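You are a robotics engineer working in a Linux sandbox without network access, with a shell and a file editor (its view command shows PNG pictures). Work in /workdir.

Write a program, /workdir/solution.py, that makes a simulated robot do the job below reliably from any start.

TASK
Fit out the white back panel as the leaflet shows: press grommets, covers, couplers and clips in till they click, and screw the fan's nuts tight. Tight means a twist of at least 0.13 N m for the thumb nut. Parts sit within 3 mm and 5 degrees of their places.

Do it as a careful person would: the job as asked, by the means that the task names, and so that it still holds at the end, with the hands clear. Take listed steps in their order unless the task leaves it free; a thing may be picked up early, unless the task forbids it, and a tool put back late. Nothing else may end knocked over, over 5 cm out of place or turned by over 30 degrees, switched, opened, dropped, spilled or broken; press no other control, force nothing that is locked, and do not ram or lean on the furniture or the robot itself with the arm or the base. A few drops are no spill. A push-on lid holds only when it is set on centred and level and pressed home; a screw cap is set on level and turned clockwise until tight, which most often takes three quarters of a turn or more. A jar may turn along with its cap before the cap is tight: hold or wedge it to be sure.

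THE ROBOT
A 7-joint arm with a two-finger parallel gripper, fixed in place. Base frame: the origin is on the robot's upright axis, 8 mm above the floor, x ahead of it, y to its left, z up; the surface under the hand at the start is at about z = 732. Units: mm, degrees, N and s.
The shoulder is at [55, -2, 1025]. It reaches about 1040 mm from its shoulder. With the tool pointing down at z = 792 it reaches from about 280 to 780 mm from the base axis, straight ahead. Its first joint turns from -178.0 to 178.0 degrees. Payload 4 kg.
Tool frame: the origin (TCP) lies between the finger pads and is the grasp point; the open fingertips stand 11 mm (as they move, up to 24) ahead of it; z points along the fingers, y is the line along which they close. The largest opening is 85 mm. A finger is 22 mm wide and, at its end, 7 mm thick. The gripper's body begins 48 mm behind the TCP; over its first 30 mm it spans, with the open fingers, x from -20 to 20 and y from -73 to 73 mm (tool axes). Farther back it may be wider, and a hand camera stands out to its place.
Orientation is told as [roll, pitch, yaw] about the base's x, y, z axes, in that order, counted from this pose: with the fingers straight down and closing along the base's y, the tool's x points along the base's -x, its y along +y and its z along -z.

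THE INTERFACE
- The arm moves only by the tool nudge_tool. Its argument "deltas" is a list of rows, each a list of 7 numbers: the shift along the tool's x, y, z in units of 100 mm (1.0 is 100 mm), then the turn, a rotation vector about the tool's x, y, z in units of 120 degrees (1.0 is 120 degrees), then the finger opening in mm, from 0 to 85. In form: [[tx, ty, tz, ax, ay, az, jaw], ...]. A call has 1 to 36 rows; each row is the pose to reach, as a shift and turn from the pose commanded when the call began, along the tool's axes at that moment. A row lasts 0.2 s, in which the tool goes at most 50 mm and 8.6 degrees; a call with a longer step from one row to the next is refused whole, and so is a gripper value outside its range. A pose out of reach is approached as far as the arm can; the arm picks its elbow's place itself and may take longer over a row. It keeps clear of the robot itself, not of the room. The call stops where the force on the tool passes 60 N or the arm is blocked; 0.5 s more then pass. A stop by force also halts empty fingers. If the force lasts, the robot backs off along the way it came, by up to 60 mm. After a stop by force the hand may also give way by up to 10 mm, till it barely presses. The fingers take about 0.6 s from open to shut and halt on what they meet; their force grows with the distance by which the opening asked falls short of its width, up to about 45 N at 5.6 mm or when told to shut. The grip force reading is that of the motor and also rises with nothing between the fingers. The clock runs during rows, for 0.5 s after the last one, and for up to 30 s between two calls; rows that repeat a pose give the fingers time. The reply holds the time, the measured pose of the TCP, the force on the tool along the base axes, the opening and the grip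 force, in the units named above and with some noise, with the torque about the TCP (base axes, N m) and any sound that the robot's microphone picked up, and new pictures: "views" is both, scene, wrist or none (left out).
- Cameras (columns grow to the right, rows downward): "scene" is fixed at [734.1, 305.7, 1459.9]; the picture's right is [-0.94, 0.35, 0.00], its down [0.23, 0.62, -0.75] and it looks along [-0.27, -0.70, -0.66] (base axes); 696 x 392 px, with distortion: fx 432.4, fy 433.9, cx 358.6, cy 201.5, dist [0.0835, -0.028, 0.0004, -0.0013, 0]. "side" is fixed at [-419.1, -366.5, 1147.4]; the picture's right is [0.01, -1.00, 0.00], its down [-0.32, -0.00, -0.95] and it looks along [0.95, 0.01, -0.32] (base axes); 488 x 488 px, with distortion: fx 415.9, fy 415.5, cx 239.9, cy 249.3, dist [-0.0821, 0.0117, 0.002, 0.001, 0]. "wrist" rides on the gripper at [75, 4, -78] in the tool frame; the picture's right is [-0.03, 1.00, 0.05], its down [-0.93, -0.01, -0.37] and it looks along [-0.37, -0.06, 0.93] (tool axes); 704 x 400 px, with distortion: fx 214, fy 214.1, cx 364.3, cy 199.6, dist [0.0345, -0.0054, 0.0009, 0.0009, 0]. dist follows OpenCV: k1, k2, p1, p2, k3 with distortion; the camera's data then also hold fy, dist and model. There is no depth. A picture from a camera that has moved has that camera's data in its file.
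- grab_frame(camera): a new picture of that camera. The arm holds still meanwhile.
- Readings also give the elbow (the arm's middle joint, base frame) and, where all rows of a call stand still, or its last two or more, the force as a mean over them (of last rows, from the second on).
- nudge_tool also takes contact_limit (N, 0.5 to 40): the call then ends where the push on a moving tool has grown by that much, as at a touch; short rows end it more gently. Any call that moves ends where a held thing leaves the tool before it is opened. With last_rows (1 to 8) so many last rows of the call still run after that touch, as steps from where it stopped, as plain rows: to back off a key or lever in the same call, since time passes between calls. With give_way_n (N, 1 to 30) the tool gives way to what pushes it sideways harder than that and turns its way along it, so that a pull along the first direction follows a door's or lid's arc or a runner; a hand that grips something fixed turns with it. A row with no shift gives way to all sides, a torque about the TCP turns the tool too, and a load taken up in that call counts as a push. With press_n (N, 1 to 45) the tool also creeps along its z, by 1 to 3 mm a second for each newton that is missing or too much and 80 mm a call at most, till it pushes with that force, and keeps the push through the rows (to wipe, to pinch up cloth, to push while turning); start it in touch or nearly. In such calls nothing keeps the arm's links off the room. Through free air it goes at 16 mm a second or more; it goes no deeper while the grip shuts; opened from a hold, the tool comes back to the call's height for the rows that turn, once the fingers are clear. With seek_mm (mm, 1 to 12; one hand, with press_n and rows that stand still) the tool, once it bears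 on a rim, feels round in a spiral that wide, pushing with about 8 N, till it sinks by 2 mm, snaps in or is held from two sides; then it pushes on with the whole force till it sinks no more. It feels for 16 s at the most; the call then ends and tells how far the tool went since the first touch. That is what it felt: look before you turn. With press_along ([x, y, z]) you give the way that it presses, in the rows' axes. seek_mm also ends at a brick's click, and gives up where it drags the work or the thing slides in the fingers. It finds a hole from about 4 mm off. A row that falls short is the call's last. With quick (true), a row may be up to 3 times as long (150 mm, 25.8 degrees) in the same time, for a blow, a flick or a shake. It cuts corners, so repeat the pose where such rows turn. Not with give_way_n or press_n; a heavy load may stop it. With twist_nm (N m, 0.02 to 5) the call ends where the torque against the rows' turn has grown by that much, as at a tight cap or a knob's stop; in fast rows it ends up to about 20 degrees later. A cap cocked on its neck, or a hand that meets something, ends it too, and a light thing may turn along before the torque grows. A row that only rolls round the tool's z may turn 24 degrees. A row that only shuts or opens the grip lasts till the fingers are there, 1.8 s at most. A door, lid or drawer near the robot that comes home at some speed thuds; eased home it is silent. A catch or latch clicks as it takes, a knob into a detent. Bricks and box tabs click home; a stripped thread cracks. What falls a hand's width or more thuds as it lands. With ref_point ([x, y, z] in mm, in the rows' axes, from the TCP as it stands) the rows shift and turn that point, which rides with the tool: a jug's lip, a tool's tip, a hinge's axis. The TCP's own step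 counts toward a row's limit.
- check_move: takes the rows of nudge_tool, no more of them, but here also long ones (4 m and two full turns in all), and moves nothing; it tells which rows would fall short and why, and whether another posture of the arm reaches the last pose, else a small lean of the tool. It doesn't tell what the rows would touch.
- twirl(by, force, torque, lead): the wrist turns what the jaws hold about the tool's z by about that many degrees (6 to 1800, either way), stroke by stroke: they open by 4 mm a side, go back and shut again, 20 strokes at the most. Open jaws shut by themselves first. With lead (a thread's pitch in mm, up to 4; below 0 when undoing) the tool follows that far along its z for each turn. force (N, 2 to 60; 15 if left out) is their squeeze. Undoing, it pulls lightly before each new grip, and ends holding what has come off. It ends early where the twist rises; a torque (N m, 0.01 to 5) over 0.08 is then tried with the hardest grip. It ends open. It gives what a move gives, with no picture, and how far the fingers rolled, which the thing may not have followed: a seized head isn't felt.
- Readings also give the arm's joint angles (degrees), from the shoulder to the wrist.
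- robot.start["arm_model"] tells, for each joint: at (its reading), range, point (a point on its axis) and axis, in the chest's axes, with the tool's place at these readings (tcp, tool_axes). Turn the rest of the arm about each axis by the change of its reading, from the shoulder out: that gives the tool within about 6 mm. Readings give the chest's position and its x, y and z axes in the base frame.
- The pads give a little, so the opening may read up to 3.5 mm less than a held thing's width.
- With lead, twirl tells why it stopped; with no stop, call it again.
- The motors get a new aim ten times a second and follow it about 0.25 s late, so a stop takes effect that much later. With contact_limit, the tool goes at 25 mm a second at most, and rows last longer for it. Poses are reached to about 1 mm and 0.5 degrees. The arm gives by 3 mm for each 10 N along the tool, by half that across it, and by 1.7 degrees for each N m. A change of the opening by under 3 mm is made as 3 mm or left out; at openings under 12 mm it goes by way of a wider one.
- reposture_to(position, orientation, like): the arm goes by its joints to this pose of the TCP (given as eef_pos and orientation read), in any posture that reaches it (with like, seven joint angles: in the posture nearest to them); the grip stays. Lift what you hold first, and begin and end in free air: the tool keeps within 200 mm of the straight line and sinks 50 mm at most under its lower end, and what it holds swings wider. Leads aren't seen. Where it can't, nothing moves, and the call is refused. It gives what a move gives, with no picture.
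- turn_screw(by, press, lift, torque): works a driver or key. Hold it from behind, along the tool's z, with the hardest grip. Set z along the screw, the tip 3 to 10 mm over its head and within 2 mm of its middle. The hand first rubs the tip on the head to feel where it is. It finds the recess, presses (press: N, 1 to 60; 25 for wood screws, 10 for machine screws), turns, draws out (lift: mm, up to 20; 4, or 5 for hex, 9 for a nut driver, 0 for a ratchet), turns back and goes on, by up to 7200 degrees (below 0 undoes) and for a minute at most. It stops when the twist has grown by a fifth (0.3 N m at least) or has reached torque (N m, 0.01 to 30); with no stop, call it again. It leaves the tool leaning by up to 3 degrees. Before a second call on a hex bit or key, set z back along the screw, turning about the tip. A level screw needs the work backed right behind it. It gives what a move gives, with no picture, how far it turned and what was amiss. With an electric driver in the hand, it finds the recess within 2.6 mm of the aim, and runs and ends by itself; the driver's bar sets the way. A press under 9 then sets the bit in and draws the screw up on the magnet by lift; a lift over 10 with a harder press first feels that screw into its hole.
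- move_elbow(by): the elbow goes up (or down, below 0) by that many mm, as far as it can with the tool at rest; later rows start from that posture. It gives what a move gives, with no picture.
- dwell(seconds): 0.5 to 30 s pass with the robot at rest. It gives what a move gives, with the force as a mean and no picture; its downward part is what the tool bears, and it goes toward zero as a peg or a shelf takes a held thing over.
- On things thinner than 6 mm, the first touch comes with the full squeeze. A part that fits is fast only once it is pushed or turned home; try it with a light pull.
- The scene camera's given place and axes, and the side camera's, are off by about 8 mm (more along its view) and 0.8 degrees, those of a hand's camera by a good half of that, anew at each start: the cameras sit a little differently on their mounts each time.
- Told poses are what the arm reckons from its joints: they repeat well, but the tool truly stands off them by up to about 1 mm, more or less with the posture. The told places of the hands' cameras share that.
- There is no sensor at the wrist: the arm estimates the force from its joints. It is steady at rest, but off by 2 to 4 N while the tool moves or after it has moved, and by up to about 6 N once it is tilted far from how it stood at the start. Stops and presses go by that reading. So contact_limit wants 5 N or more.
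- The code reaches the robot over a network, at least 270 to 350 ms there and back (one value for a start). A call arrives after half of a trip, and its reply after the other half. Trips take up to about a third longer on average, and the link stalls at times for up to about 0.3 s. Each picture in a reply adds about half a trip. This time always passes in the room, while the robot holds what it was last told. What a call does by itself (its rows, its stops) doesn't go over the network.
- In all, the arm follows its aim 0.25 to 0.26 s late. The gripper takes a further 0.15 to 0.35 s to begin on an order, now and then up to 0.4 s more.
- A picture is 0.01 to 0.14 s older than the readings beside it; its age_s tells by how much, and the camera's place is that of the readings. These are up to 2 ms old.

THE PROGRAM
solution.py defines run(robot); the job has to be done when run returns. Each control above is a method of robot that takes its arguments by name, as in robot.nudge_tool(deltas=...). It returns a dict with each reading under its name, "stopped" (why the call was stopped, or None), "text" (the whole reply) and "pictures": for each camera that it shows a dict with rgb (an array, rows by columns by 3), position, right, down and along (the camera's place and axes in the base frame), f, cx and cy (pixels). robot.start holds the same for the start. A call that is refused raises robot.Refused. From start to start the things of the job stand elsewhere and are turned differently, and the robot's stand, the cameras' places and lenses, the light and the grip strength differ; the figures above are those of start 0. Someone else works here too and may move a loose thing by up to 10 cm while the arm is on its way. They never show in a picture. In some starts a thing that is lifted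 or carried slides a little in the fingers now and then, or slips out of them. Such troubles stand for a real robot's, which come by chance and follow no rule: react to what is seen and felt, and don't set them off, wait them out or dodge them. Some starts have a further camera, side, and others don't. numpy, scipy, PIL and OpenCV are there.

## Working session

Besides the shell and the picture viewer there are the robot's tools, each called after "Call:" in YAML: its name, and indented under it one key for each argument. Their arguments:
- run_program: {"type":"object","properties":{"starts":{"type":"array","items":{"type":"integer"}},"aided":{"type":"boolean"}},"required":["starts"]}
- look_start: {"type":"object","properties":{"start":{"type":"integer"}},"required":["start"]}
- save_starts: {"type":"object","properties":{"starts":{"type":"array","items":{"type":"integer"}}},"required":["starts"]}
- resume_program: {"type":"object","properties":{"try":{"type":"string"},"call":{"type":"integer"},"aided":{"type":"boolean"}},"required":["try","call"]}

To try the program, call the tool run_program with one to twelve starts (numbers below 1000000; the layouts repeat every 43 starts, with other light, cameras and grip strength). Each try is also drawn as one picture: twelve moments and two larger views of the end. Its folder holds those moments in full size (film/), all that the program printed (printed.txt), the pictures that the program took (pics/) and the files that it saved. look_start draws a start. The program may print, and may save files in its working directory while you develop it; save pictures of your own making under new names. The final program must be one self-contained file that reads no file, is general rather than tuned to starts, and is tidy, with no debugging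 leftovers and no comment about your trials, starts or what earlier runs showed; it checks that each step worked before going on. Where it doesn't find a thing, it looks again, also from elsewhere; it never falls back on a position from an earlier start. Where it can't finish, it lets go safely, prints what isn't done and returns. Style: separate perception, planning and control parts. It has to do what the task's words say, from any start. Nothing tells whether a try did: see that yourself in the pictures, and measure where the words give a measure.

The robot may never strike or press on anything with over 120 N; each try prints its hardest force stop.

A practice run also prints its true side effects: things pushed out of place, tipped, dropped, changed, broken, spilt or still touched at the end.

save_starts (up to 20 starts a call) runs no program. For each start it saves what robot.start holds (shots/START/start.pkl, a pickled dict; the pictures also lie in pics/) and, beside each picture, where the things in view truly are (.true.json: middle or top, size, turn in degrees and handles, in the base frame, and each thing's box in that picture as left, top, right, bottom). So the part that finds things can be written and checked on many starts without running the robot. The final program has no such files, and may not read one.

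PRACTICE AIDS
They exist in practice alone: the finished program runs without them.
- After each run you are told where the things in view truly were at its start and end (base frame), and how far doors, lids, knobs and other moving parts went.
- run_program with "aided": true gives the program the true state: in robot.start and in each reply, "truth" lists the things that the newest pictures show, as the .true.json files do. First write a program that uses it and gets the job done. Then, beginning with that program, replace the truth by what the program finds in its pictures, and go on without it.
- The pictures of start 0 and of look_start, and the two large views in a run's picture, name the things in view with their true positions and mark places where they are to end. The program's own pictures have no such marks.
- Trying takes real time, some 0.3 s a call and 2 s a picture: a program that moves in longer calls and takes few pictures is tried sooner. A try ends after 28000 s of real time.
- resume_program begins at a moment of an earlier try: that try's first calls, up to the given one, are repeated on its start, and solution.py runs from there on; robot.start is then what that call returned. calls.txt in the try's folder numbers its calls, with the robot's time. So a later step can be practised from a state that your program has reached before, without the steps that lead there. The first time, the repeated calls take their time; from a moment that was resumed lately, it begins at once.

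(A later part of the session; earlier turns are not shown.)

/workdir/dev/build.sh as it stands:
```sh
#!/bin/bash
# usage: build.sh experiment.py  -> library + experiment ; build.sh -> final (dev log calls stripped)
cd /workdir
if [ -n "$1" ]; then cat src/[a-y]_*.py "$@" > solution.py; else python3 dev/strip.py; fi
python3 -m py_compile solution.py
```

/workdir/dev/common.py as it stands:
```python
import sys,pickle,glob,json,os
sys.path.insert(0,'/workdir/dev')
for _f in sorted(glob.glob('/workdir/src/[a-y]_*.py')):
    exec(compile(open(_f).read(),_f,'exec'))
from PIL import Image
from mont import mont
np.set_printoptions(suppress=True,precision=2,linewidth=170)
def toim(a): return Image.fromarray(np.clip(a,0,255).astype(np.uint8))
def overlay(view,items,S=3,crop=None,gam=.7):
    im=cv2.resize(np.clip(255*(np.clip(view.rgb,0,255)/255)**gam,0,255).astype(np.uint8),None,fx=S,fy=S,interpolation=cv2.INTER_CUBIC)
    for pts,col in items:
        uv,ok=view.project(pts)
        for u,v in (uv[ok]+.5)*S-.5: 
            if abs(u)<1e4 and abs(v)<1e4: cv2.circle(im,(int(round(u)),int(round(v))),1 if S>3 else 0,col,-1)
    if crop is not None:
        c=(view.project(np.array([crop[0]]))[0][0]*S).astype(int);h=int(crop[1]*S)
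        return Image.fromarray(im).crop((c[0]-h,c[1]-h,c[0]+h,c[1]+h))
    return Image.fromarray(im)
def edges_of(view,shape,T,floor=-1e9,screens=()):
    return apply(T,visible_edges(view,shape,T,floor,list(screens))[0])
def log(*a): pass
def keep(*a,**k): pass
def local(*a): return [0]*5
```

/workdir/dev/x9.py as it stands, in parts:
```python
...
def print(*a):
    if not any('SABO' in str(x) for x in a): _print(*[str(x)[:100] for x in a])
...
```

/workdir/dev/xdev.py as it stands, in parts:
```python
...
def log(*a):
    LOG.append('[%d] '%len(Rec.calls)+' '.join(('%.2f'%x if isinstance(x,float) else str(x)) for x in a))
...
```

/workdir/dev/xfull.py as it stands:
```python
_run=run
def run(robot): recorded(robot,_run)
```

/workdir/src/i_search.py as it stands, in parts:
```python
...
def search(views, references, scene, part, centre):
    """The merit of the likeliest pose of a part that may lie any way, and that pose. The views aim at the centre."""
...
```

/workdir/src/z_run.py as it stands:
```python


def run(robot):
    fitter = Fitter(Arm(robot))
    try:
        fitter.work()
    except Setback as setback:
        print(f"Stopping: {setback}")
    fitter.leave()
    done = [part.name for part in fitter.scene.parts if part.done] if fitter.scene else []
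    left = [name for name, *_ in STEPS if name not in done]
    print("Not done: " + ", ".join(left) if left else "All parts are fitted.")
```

```bash
cd /workdir && cat src/f_panel.py src/g_hand.py src/e_fit.py
```

```text
# ======================================================================================
# Perception 4: the panel, and the hand camera's true seat
# ======================================================================================

SEARCH_HEIGHT = 768.0
PANEL_GIVE = (30, 30, 30, 5, 5, 10)


def panel_edges():
    """Edge samples of the panel's top; each has the white on its left."""
    outline = oblong(*PANEL_SIZE, 0, spacing=4.0)
    holes = np.vstack([ring(size[0], 0, at, 1.5) if len(size) == 1 else oblong(*size, 0, at)
                       for at, size in PANEL_HOLES.values()])
    samples = np.vstack([outline, holes * [1, 1, 1, -1, -1, -1]])
    return samples[:, :3], samples[:, 3:]


def match_panel(view, T, reach, screens=()):
    points, directions = panel_edges()
    keep = ~hidden(apply(T, points), view.eye, [(STUDS, T), *screens, *view.screens], 1.0)
    return Match(view, T, points[keep], -directions[keep], reach, signed=True)


def fit_panel(view, T, reaches, give=PANEL_GIVE, screens=()):
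    """Refine the panel's pose. Returns it and the share of its edges that the picture bears out."""
    anchor = T
    for reach in reaches:
        match = match_panel(view, T, reach, screens)
        if match.weight.sum() < 40:
            return T, 0.0
        T = solve_pose([match], T, give, reach / 4, anchor)
    match = match_panel(view, T, 2, screens)
    return T, float(np.mean((np.abs(match.offset) < 1.0) & (match.weight > 0))) if len(match.points) else 0.0


def panel_stencil(yaw, cell):
    half = int(195 / cell)
    grid = np.arange(-3 * half - 1, 3 * half + 2) * cell / 3
    x, y, _ = np.moveaxis(np.dstack([*np.meshgrid(grid, grid), np.zeros((len(grid),) * 2)]) @ turn((0, 0, yaw)), 2, 0)
    beyond = np.maximum(np.abs(x) - PANEL_SIZE[0] / 2, np.abs(y) - PANEL_SIZE[1] / 2)
    stencil = np.where(beyond < 0, np.where(beyond > -12, 1.0, 0.25), np.where(beyond < 12, -1.0, 0.0))
    for at, size in PANEL_HOLES.values():
        stencil[np.hypot(x - at[0], y - at[1]) < np.mean(size) / 2] = -2.5
    stencil -= (beyond < 12) * stencil.sum() / (beyond < 12).sum()
    return cv2.resize(stencil.astype(np.float32), (2 * half + 1,) * 2, interpolation=cv2.INTER_AREA)


def search_panel(view, middle, half, height):
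    """The likeliest panel within half of middle (x, y) at about that height, and its share."""
    cell = 5.0
    grid = np.arange(-half - 200, half + 200, cell)
    rgb, valid = view.plan(flat(*middle, height), grid, grid)
    if valid.sum() < 500:
        return None, 0.0
    light = np.log(np.maximum(rgb.min(2), 0) + 20)
    light[~valid] = np.median(light[valid])
    yaws = np.arange(0, 360, 4.0)
    scores = np.array([cv2.matchTemplate(light, panel_stencil(yaw, cell), cv2.TM_CCORR) for yaw in yaws])
    rim = (len(grid) - scores.shape[1]) // 2
    fits = []
    for row, column, _ in peaks(scores.max(0), 3, 10):
        for flip in (0, 180):
            guess = flat(middle[0] + grid[column + rim], middle[1] + grid[row + rim], height,
                         yaws[scores[:, row, column].argmax()] + flip)
            px = np.mean(view.focal) / norm(guess[:3, 3] - view.eye)
            reaches = [max(2.0, mm * px) for mm in (12, 9, 6, 4, 2, 1)]
            T, share = fit_panel(view, guess, reaches, (30, 30, 15, 1, 1, 10))
            fits.append((share * holes_dark(view, T), T))
    share, T = max(fits, key=lambda fit: fit[0])
    return T, share


def holes_dark(view, T):
    """The share of the panel's large holes that look darker than the top beside them."""
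    middles = np.array([(*at, 0) for at, size in PANEL_HOLES.values() if min(size) > 12])
    uv, covered = view.project(apply(T, middles))
    beside = view.project(apply(T, middles * [1, 0, 0] + [0, -15, 0]))[0]
    dark = view.sample(uv).mean(1) < 0.75 * view.sample(beside).mean(1)
    return float(np.mean(dark & covered & view.shows(uv)))


def calibrate(views, sightings):
    """From the panel as sighted in views from several poses: the camera's true seat relative
    to its told one, the panel's pose, and the mean misfit in mm."""
    seen = [inverse(view.pose) @ T for view, T in zip(views, sightings)]
    first = sightings[0]

    def misfit(x):
        gaps = [inverse(first @ twist(x[6:])) @ view.told @ twist(x[:6]) @ local for view, local in zip(views, seen)]
        return np.concatenate([np.r_[gap[:3, 3], 2.5 * turn_of(gap)] for gap in gaps])

    best = least_squares(misfit, np.zeros(12), loss="soft_l1", f_scale=0.5)
    return twist(best.x[:6]), first @ twist(best.x[6:]), float(np.abs(best.fun).mean())



# ======================================================================================
# The hand's own shape, and the scene as it is known
# ======================================================================================

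PAD_WIDTH = 22.0
PALM = Shape([Box(40, 146, -98, -48, spacing=5)])


def tip_reach(gap):
    """How far the fingertips stand ahead of the TCP at this opening."""
    return np.sqrt(57.15 ** 2 - (gap / 2 - 4.9) ** 2) - 32.7


@lru_cache(maxsize=None)
def fingers(gap):
    tip = tip_reach(gap)
    links = ((PAD_WIDTH, 7, 0, 0, 38, 1.2), (18, 7, 7, 8, 38, 2), (38, 34, 0, 38, 72, 4))
    return Shape([Box(width, thick, tip - far, tip - near, (0, side * (gap / 2 + out + thick / 2)), spacing)
                  for width, thick, out, near, far, spacing in links for side in (-1, 1)])


def housing(eye):
    """The gripper's body, the wrist and what they carry; the camera's lens is at eye in the tool frame."""
    return Shape([*PALM.solids, Cylinder(78, -350, -96, spacing=5),
                  Box(24, 36, -116, -76, (-41, 0), spacing=4), Box(48, 92, -162, -133, (58, 0), spacing=5),
                  Box(36, 32, eye[2] - 33, eye[2] + 3, eye[:2], spacing=4)])


class Part:
    """pose is None while it isn't known; lead then is where the part was last known to be.
    slot is where it was first seen; entry is how far over its place it meets its hole or stud.
    missed is set when a hunt for it has failed, threaded when it has been turned on its stud;
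    misgrips are points where the fingers shut on nothing."""

    def __init__(self, name, kind, place, base):
        self.name, self.kind, self.place, self.base = name, KINDS[kind], place, base
        self.pose = self.lead = self.slot = None
        self.entry = self.kind.peg or STUD_TOP - place[2]
        self.done = self.missed = self.threaded = False
        self.misgrips = []

    def lose(self, lead):
        self.pose, self.lead = None, lead


class Scene:
    def __init__(self, panel):
        self.panel = panel
        self.trays = [panel @ flat(*at, TRAY_LEVEL) for at in TRAY_PLACES]
        self.boards = [(BENCH, panel), (CRADLE, panel)] + [(TRAY, tray) for tray in self.trays]
        self.leaflet = self.leaflet_at(NEAREST_LEAFLET, 0)
        self.parts = [Part(*step) for step in STEPS]

    def leaflet_at(self, y, yaw):
        """The zone that the leaflet takes up if its foot crosses the panel's y axis there."""
        xs = np.arange(-340.0, 341.0)
        xs = xs[y + xs * np.sin(np.radians(yaw)) >= min(y, NEAREST_LEAFLET)]
        zone = Shape([Box(np.ptp(xs), 300, -100, 3, (xs.mean(), 150), spacing=1000)])
        return zone, self.panel @ flat(0, y, BENCH_LEVEL, yaw) @ twist((0, 0, 0, LEAFLET_SLOPE, 0, 0))

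    def others(self, part=None):
        """All known parts but this one."""
        return [(other.kind.shape, other.pose) for other in self.parts if other is not part and other.pose is not None]

    def solids(self, part=None):
        return [*self.boards, (STUDS, self.panel), *self.others(part)]

    def obstacles(self, part=None):
        return [*self.solids(part), self.leaflet]

    def goal(self, part):
        return self.panel @ flat(*part.place)

    def entered(self, part, T):
        """Whether the part, at T, is in its hole or on its studs."""
        offset = inverse(self.goal(part)) @ T
        if part.threaded:
            return norm(apply(offset, part.kind.shape.middle)[:2]) < 9
        return norm(offset[:2, 3]) < 2.5 and tilt_of(offset) < 9 and -6 < offset[2, 3] < part.entry - 3

    def heights(self, xy, solids):
        """The height of the topmost of the solids at each place."""
        above, below = (np.column_stack([xy, np.full(len(xy), self.panel[2, 3] + z)]) for z in (100, -100))
        return above[:, 2] - 200 * np.min([shape.entry(T, above, below, 0) for shape, T in solids], axis=0)

    def on_others(self, xy, part):
        """Which places are covered by other parts."""
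        return self.heights(xy, self.boards + self.others(part)) > self.heights(xy, self.boards) + 1

    def in_holes(self, xy, margin):
        """Which places lie in a hole of the panel or a slot of a tray."""
        inside = np.zeros(len(xy), bool)
        for part in self.parts:
            for T in (part.slot, self.goal(part)) if part.kind.peg else ():
                if T is not None:
                    depth = np.full(len(xy), T[2, 3] - part.kind.peg / 2)
                    inside |= part.kind.shape.distance(T, np.column_stack([xy, depth])) < min(margin, 3)
        return inside

# ======================================================================================
# Perception 3: fitting shapes to pictures
# ======================================================================================


def image_normals(view, points, directions):
    """Pixels of edge samples, their unit normals in the picture and whether they are in view."""
    uv, covered = view.project(points)
    along = view.project(points + 0.2 * directions)[0] - uv
    normals = np.column_stack([along[:, 1], -along[:, 0]])
    normals /= np.linalg.norm(normals, axis=1, keepdims=True) + 1e-9
    return uv, normals, covered & view.shows(uv)


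def find_edges(view, uv, normals, reach, signed=False):
    """Offset along each normal to the likeliest edge, and that edge's contrast.
    With signed, only edges that get darker along the normal count."""
    step = 0.25
    s = np.arange(-reach - 1.0, reach + 1.0 + step / 2, step)
    line = uv[:, None] + s[None, :, None] * normals[:, None]
    across = 0.8 * np.column_stack([-normals[:, 1], normals[:, 0]])[:, None]
    profile = (view.sample(line) + view.sample(line + across) + view.sample(line - across)) / 3
    change = profile[:, 6:] - profile[:, :-6]
    contrast = np.maximum(-change.mean(2), 0) if signed else np.sqrt((change ** 2).mean(2))
    before, here, after = contrast[:, :-2], contrast[:, 1:-1], contrast[:, 2:]
    s = s[4:-4]
    merit = np.where((here >= before) & (here > after), here * np.exp(-(s / reach) ** 2), 0)
    rows, best = np.arange(len(uv)), merit.argmax(1)
    a, b, c = before[rows, best], here[rows, best], after[rows, best]
    offset = s[best] + step * np.clip(0.5 * (a - c) / np.minimum(a - 2 * b + c, -1e-6), -1, 1)
    return offset, np.where(merit[rows, best] > 0, b, 0)


class Match:
    """Edge samples of a model, tied to the edges found for them in one view."""

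    def __init__(self, view, T, points, directions, reach, signed=False):
        uv, normals, seen = image_normals(view, apply(T, points), directions @ T[:3, :3].T)
        self.view, self.points, self.normals = view, points[seen], normals[seen]
        self.offset = self.contrast = np.zeros(0)
        if seen.any():
            self.offset, self.contrast = find_edges(view, uv[seen], self.normals, reach, signed)
        self.found = uv[seen] + self.offset[:, None] * self.normals
        least = 25.0 if signed else 3.0
        self.weight = np.clip((self.contrast - least) / (least + 9.0), 0, 1)

    def errors(self, in_camera):
        uv = self.view.pixels(apply(in_camera, self.points))[0]
        return ((uv - self.found) * self.normals).sum(1)


def solve_pose(matches, T, give, scale, anchor):
    """The pose that suits the matches best. give: how far it may depart from the anchor
    along and about the anchor's axes (0 holds it)."""
    give = np.asarray(give, float)
    free = give > 0
    change = inverse(anchor) @ T
    state = np.r_[change[:3, 3], turn_of(change)] * free
    cameras = [inverse(match.view.pose) @ anchor for match in matches]
    weight = np.concatenate([match.weight for match in matches])

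    def errors(x):
        moved = twist(x)
        return np.concatenate([match.errors(camera @ moved) for match, camera in zip(matches, cameras)])

    for _ in range(3):
        e = errors(state)
        slope = np.column_stack([(errors(state + 0.01 * axis) - e) / 0.01 for axis in np.eye(6)[free]])
        w = weight / (1 + (e / scale) ** 2)
        stiffness = 1 / give[free] ** 2
        state[free] -= np.linalg.solve((slope.T * w) @ slope + np.diag(stiffness),
                                       (slope.T * w) @ e + stiffness * state[free])
    return anchor @ twist(state)


def visible_edges(view, shape, T, screens):
    """The shape's edges that none of the screens (shape, pose) hides."""
    points, directions = shape.edges(T, view.eye)
    keep = ~hidden(apply(T, points), view.eye, [*screens, *view.screens])
    return points[keep], directions[keep]


def edges_in_view(view, shape, T, screens):
    uv, covered = view.project(apply(T, visible_edges(view, shape, T, screens)[0]))
    return int(np.sum(covered & view.shows(uv)))


def fit_shape(views, shape, T, give, screens, reaches=(3, 2, 1.5, 1.2)):
    """Refine a shape's pose. Returns it and the share of its outline that the pictures bear out."""
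    anchor = T
    for reach in (*reaches, None):
        matches = [Match(view, T, *visible_edges(view, shape, T, screens), reach or 1.5) for view in views]
        if sum(len(match.points) for match in matches) < 20:
            return T, 0.0
        if reach:
            T = solve_pose(matches, T, give, reach / 3, anchor)
    agree = np.concatenate([(np.abs(match.offset) < 0.8) * np.clip(match.contrast / 4 - 0.75, 0, 1)
                            for match in matches])
    return T, float(agree.mean())


def grain_field(rgb, valid, blur):
    """Edge direction (as doubled angle) times a saturating strength, for each pixel."""
    smooth = cv2.GaussianBlur(np.sqrt(np.maximum(rgb, 0) + 8), (0, 0), 0.7)
    gx, gy = (cv2.Sobel(smooth, cv2.CV_32F, i, j, ksize=3) / 8 for i, j in ((1, 0), (0, 1)))
    xx, yy, xy = (gx * gx).mean(2), (gy * gy).mean(2), (gx * gy).mean(2)
    field = np.dstack([xx - yy, 2 * xy]) / (xx + yy + 0.12 ** 2)[..., None]
    field[cv2.erode(valid.astype(np.uint8), np.ones((3, 3), np.uint8)) == 0] = 0
    return cv2.GaussianBlur(field, (0, 0), blur)


def peaks(score, count, apart):
    score, found = score.copy(), []
    for _ in range(count):
        row, column = np.unravel_index(score.argmax(), score.shape)
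        found.append((row, column, float(score[row, column])))
        score[max(row - apart, 0):row + apart + 1, max(column - apart, 0):column + apart + 1] = -9
    return found


def propose(view, kind, frame, half, taken, count):
    """Likely poses of an upright part that seats on the frame's plane, within half (x, y) of its origin
    and off the places that others (shape, pose) have taken."""
    cell = 0.75
    rim = int(np.hypot(*kind.size) / 2 / cell) + 2
    xs, ys = (np.arange(-int(h / cell) - rim, int(h / cell) + rim + 1) * cell for h in half)
    samples = np.vstack([kind.shape.marks] + [solid.rims for solid in kind.shape.edged])
    samples = samples[np.abs(samples[:, 5]) < 0.5]
    levels, counts = np.unique(samples[samples[:, 2] > 7.5, 2], return_counts=True)
    yaws = np.arange(0, kind.period, 5.0) if kind.period else [0.0]
    scores = 0
    for level in levels[counts > 0.15 * counts.sum()]:
        field = grain_field(*view.plan(frame @ flat(0, 0, level), xs, ys), blur=0.8)
        face = samples[samples[:, 2] == level]
        maps = []
        for yaw in yaws:
            spot = np.round(face[:, :3] @ turn((0, 0, yaw)).T / cell).astype(int) + rim
            angle = 2 * (np.arctan2(face[:, 4], face[:, 3]) + np.radians(yaw + 90))
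            stencil = np.zeros((2 * rim + 1, 2 * rim + 1, 2), np.float32)
            np.add.at(stencil, (spot[:, 1], spot[:, 0]), np.column_stack([np.cos(angle), np.sin(angle)]))
            maps.append(cv2.matchTemplate(field, stencil, cv2.TM_CCORR))
        scores = scores + np.array(maps)
    x, y = np.meshgrid(xs[rim:-rim], ys[rim:-rim])
    places = apply(frame, np.column_stack([x.ravel(), y.ravel(), np.full(x.size, 6.0)]))
    for shape, T in taken:
        scores[:, shape.distance(T, places).reshape(x.shape) < min(kind.size) / 2] = -9
    return [frame @ flat(x[row, column], y[row, column], 0, yaws[scores[:, row, column].argmax()])
            for row, column, _ in peaks(scores.max(0), count, int(4 / cell))]
```

```bash
cd /workdir/dev && export OMP_NUM_THREADS=1 && (timeout 550 python3 t25.py $(seq 0 21) > o1.txt 2>&1 & timeout 550 python3 t25.py $(seq 22 42) > o2.txt 2>&1; wait); cat o1.txt o2.txt
```

```text
0 3 2 1 1 1 1 1 1 1 1 2 4 1 1 4s
1 1 1 1 1 1 1 1 1 1 1 2 3 1 1 4s
2 1 1 1 1 1 1 1 1 1 1 2 3 1 1 4s
3 2 1 1 1 1 1 1 1 1 1 2 4 1 1 4s
4 1 1 1 1 1 1 1 1 1 1 2 4 1 1 4s
5 1 1 1 1 1 1 1 1 1 1 2 3 1 1 4s
6 1 1 1 NONE 1 1 1 1 1 1 2 5 1 1 42s
7 2 1 1 1 1 1 1 1 1 1 2 3 1 1 4s
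8 1 1 1 1 1 1 1 1 1 1 3 5 1 1 4s
9 2 1 1 1 1 1 1 1 1 1 3 15 1 1 5s
10 1 1 1 1 1 1 1 1 1 1 2 3 1 1 4s
11 2 1 1 1 1 1 1 1 1 1 2 3 1 1 4s
12 1 1 1 1 1 1 1 1 1 1 2 3 1 1 4s
13 1 1 1 1 1 1 1 1 1 1 2 5 1 1 4s
14 2 1 1 1 1 1 1 1 1 1 2 4 1 1 4s
15 3 2 1 1 1 1 1 1 1 1 2 4 1 1 4s
16 2 2 1 1 1 1 1 1 1 1 2 5 1 1 4s
17 2 1 1 1 1 1 1 1 1 1 2 3 1 1 4s
18 2 1 1 1 1 1 1 1 1 1 3 8 1 1 4s
19 1 1 1 1 1 1 1 1 1 1 2 3 1 1 4s
20 1 1 1 1 1 1 1 1 1 1 2 5 1 1 4s
21 2 1 1 1 1 1 1 1 1 1 3 3 1 1 5s
22 1 1 1 1 1 1 1 1 1 1 2 3 1 1 4s
23 1 1 1 1 1 1 1 1 1 1 2 5 1 1 4s
24 1 1 1 1 1 1 1 1 1 1 2 5 1 1 4s
25 3 2 1 1 1 1 1 1 1 1 2 4 1 1 4s
26 1 1 1 1 1 1 1 1 1 1 2 3 1 1 4s
27 3 2 1 1 1 1 1 1 1 1 2 3 1 1 4s
28 1 1 1 1 1 1 1 1 1 1 2 3 1 1 4s
29 1 1 1 1 1 1 1 1 1 1 2 3 1 1 4s
30 2 1 1 1 1 1 1 1 1 1 2 4 1 1 4s
31 1 1 1 1 1 1 1 1 1 1 3 4 1 1 4s
32 1 1 1 1 1 1 1 1 1 1 2 3 1 1 4s
33 1 1 1 1 1 1 1 1 1 1 2 3 1 1 4s
34 1 1 1 1 1 1 1 1 1 1 2 3 1 1 4s
35 1 1 1 1 1 1 1 1 1 1 2 4 1 1 4s
36 1 1 1 1 1 1 1 1 1 1 2 3 1 1 4s
37 3 2 1 1 1 1 1 1 1 1 2 4 1 1 4s
38 2 1 1 1 1 1 1 1 1 1 2 5 1 1 4s
39 1 1 1 1 1 1 1 1 1 1 2 4 1 1 4s
40 1 1 1 1 1 1 1 1 1 1 2 5 1 1 4s
41 1 1 1 1 1 1 1 1 1 1 2 3 1 1 4s
42 2 2 1 1 1 1 1 1 1 1 2 3 1 1 4s
```

```bash
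cd /workdir && python3 - <<'E'
import glob,re,numpy as np
D={}
for f in glob.glob('runs/01[1357]_*/log.txt'):
    for l in open(f):
        for k,p in dict(panel=r'  panel ([\d.]+)',inhand=r'inhand ([\d.]+)',confirm=r'confirm .*\] ([\d.]+)$',hover=r'hover ([\d.]+)',calib=r'calib .*\] ([\d.]+) \[',nsight=r'calib (\d+)').items():
            m=re.search(p,l)
            if m: D.setdefault(k,[]).append((float(m.group(1)),f[5:-8],l[:40]))
for k,v in D.items():
    v.sort(); a=np.array([x[0] for x in v]); print(k,len(a),np.percentile(a,[0,1,5,50,95,100])); print('   ',[x for x in v[:6]] if k not in('calib','nsight') else '')
E
```

```text
calib 28 [0.05 0.05 0.05 0.07 0.09 0.11]
    
nsight 28 [5. 5. 5. 5. 5. 5.]
    
confirm 389 [0.05   0.5264 0.63   0.83   0.94   0.97  ]
    [(0.05, '017_start310', '[349] confirm fan [252.3, 64.5, -12.5, -'), (0.25, '011_start6', '[191] confirm video coupler [-227.8, -95'), (0.47, '015_start301', '[532] confirm clip 3 [285.2, -95.9, -12.'), (0.5, '015_start302', '[767] confirm clip 3 [230.5, -95.3, -11.'), (0.53, '015_start302', '[692] confirm clip 1 [285.6, -94.9, -12.'), (0.54, '013_start12', '[264] confirm clip 3 [229.7, -95.3, -11.')]
hover 524 [0.39 0.53 0.71 0.89 0.98 1.  ]
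    [(0.39, '015_start302', '[1031]   straddle [7.7, -156.3, -17.4, 1'), (0.4, '015_start302', '[1068]   straddle [22.2, -158.5, -20.1, '), (0.4, '015_start302', '[1088]   straddle [7.8, -158.9, -17.1, 3'), (0.5, '015_start301', '[748]   straddle [108.5, -25.4, -4.8, 17'), (0.53, '015_start301', '[510]   straddle [230.5, -96.4, -12.3, -'), (0.53, '015_start301', '[636]   straddle [285.1, -96.5, -12.3, -')]
inhand 394 [0.22   0.6093 0.6865 0.87   0.98   1.    ]
    [(0.22, '013_start10', '[59]   inhand 0.22 [0.33 1.1  6.72] [-2.'), (0.53, '015_start301', '[754]   inhand 0.53 [1.13 0.42 4.09] [ 1'), (0.54, '013_start13', '[222]   inhand 0.54 [ 1.11 -0.78  1.23] '), (0.6, '015_start301', '[756]   inhand 0.60 [ 0.24  0.04 -0.11] '), (0.61, '013_start13', '[226]   inhand 0.61 [ 0.52 -0.66  0.33] '), (0.63, '013_start10', '[160]   inhand 0.63 [-0.17 -0.03 -0.87] ')]
panel 380 [0.     0.9458 0.98   1.     1.     1.    ]
    [(0.0, '015_start302', '[1199]   panel 0.00 [0.91 0.3  0.1 ] [-0'), (0.9, '015_start301', '[332]   panel 0.90 [-0.61  0.15  0.07] ['), (0.91, '015_start301', '[835]   panel 0.91 [0.32 0.1  0.27] [-0.'), (0.93, '015_start301', '[281]   panel 0.93 [0.3  0.16 0.3 ] [0.1'), (0.95, '013_start207', '[327]   panel 0.95 [-0.24  0.09  0.44] ['), (0.95, '017_start302', '[207]   panel 0.95 [-0.12  0.77 -0.07] [')]
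```

```bash
cd /workdir && dev/build.sh src/z_run.py dev/xdev.py dev/xfull.py && echo built
```

```text
built
```

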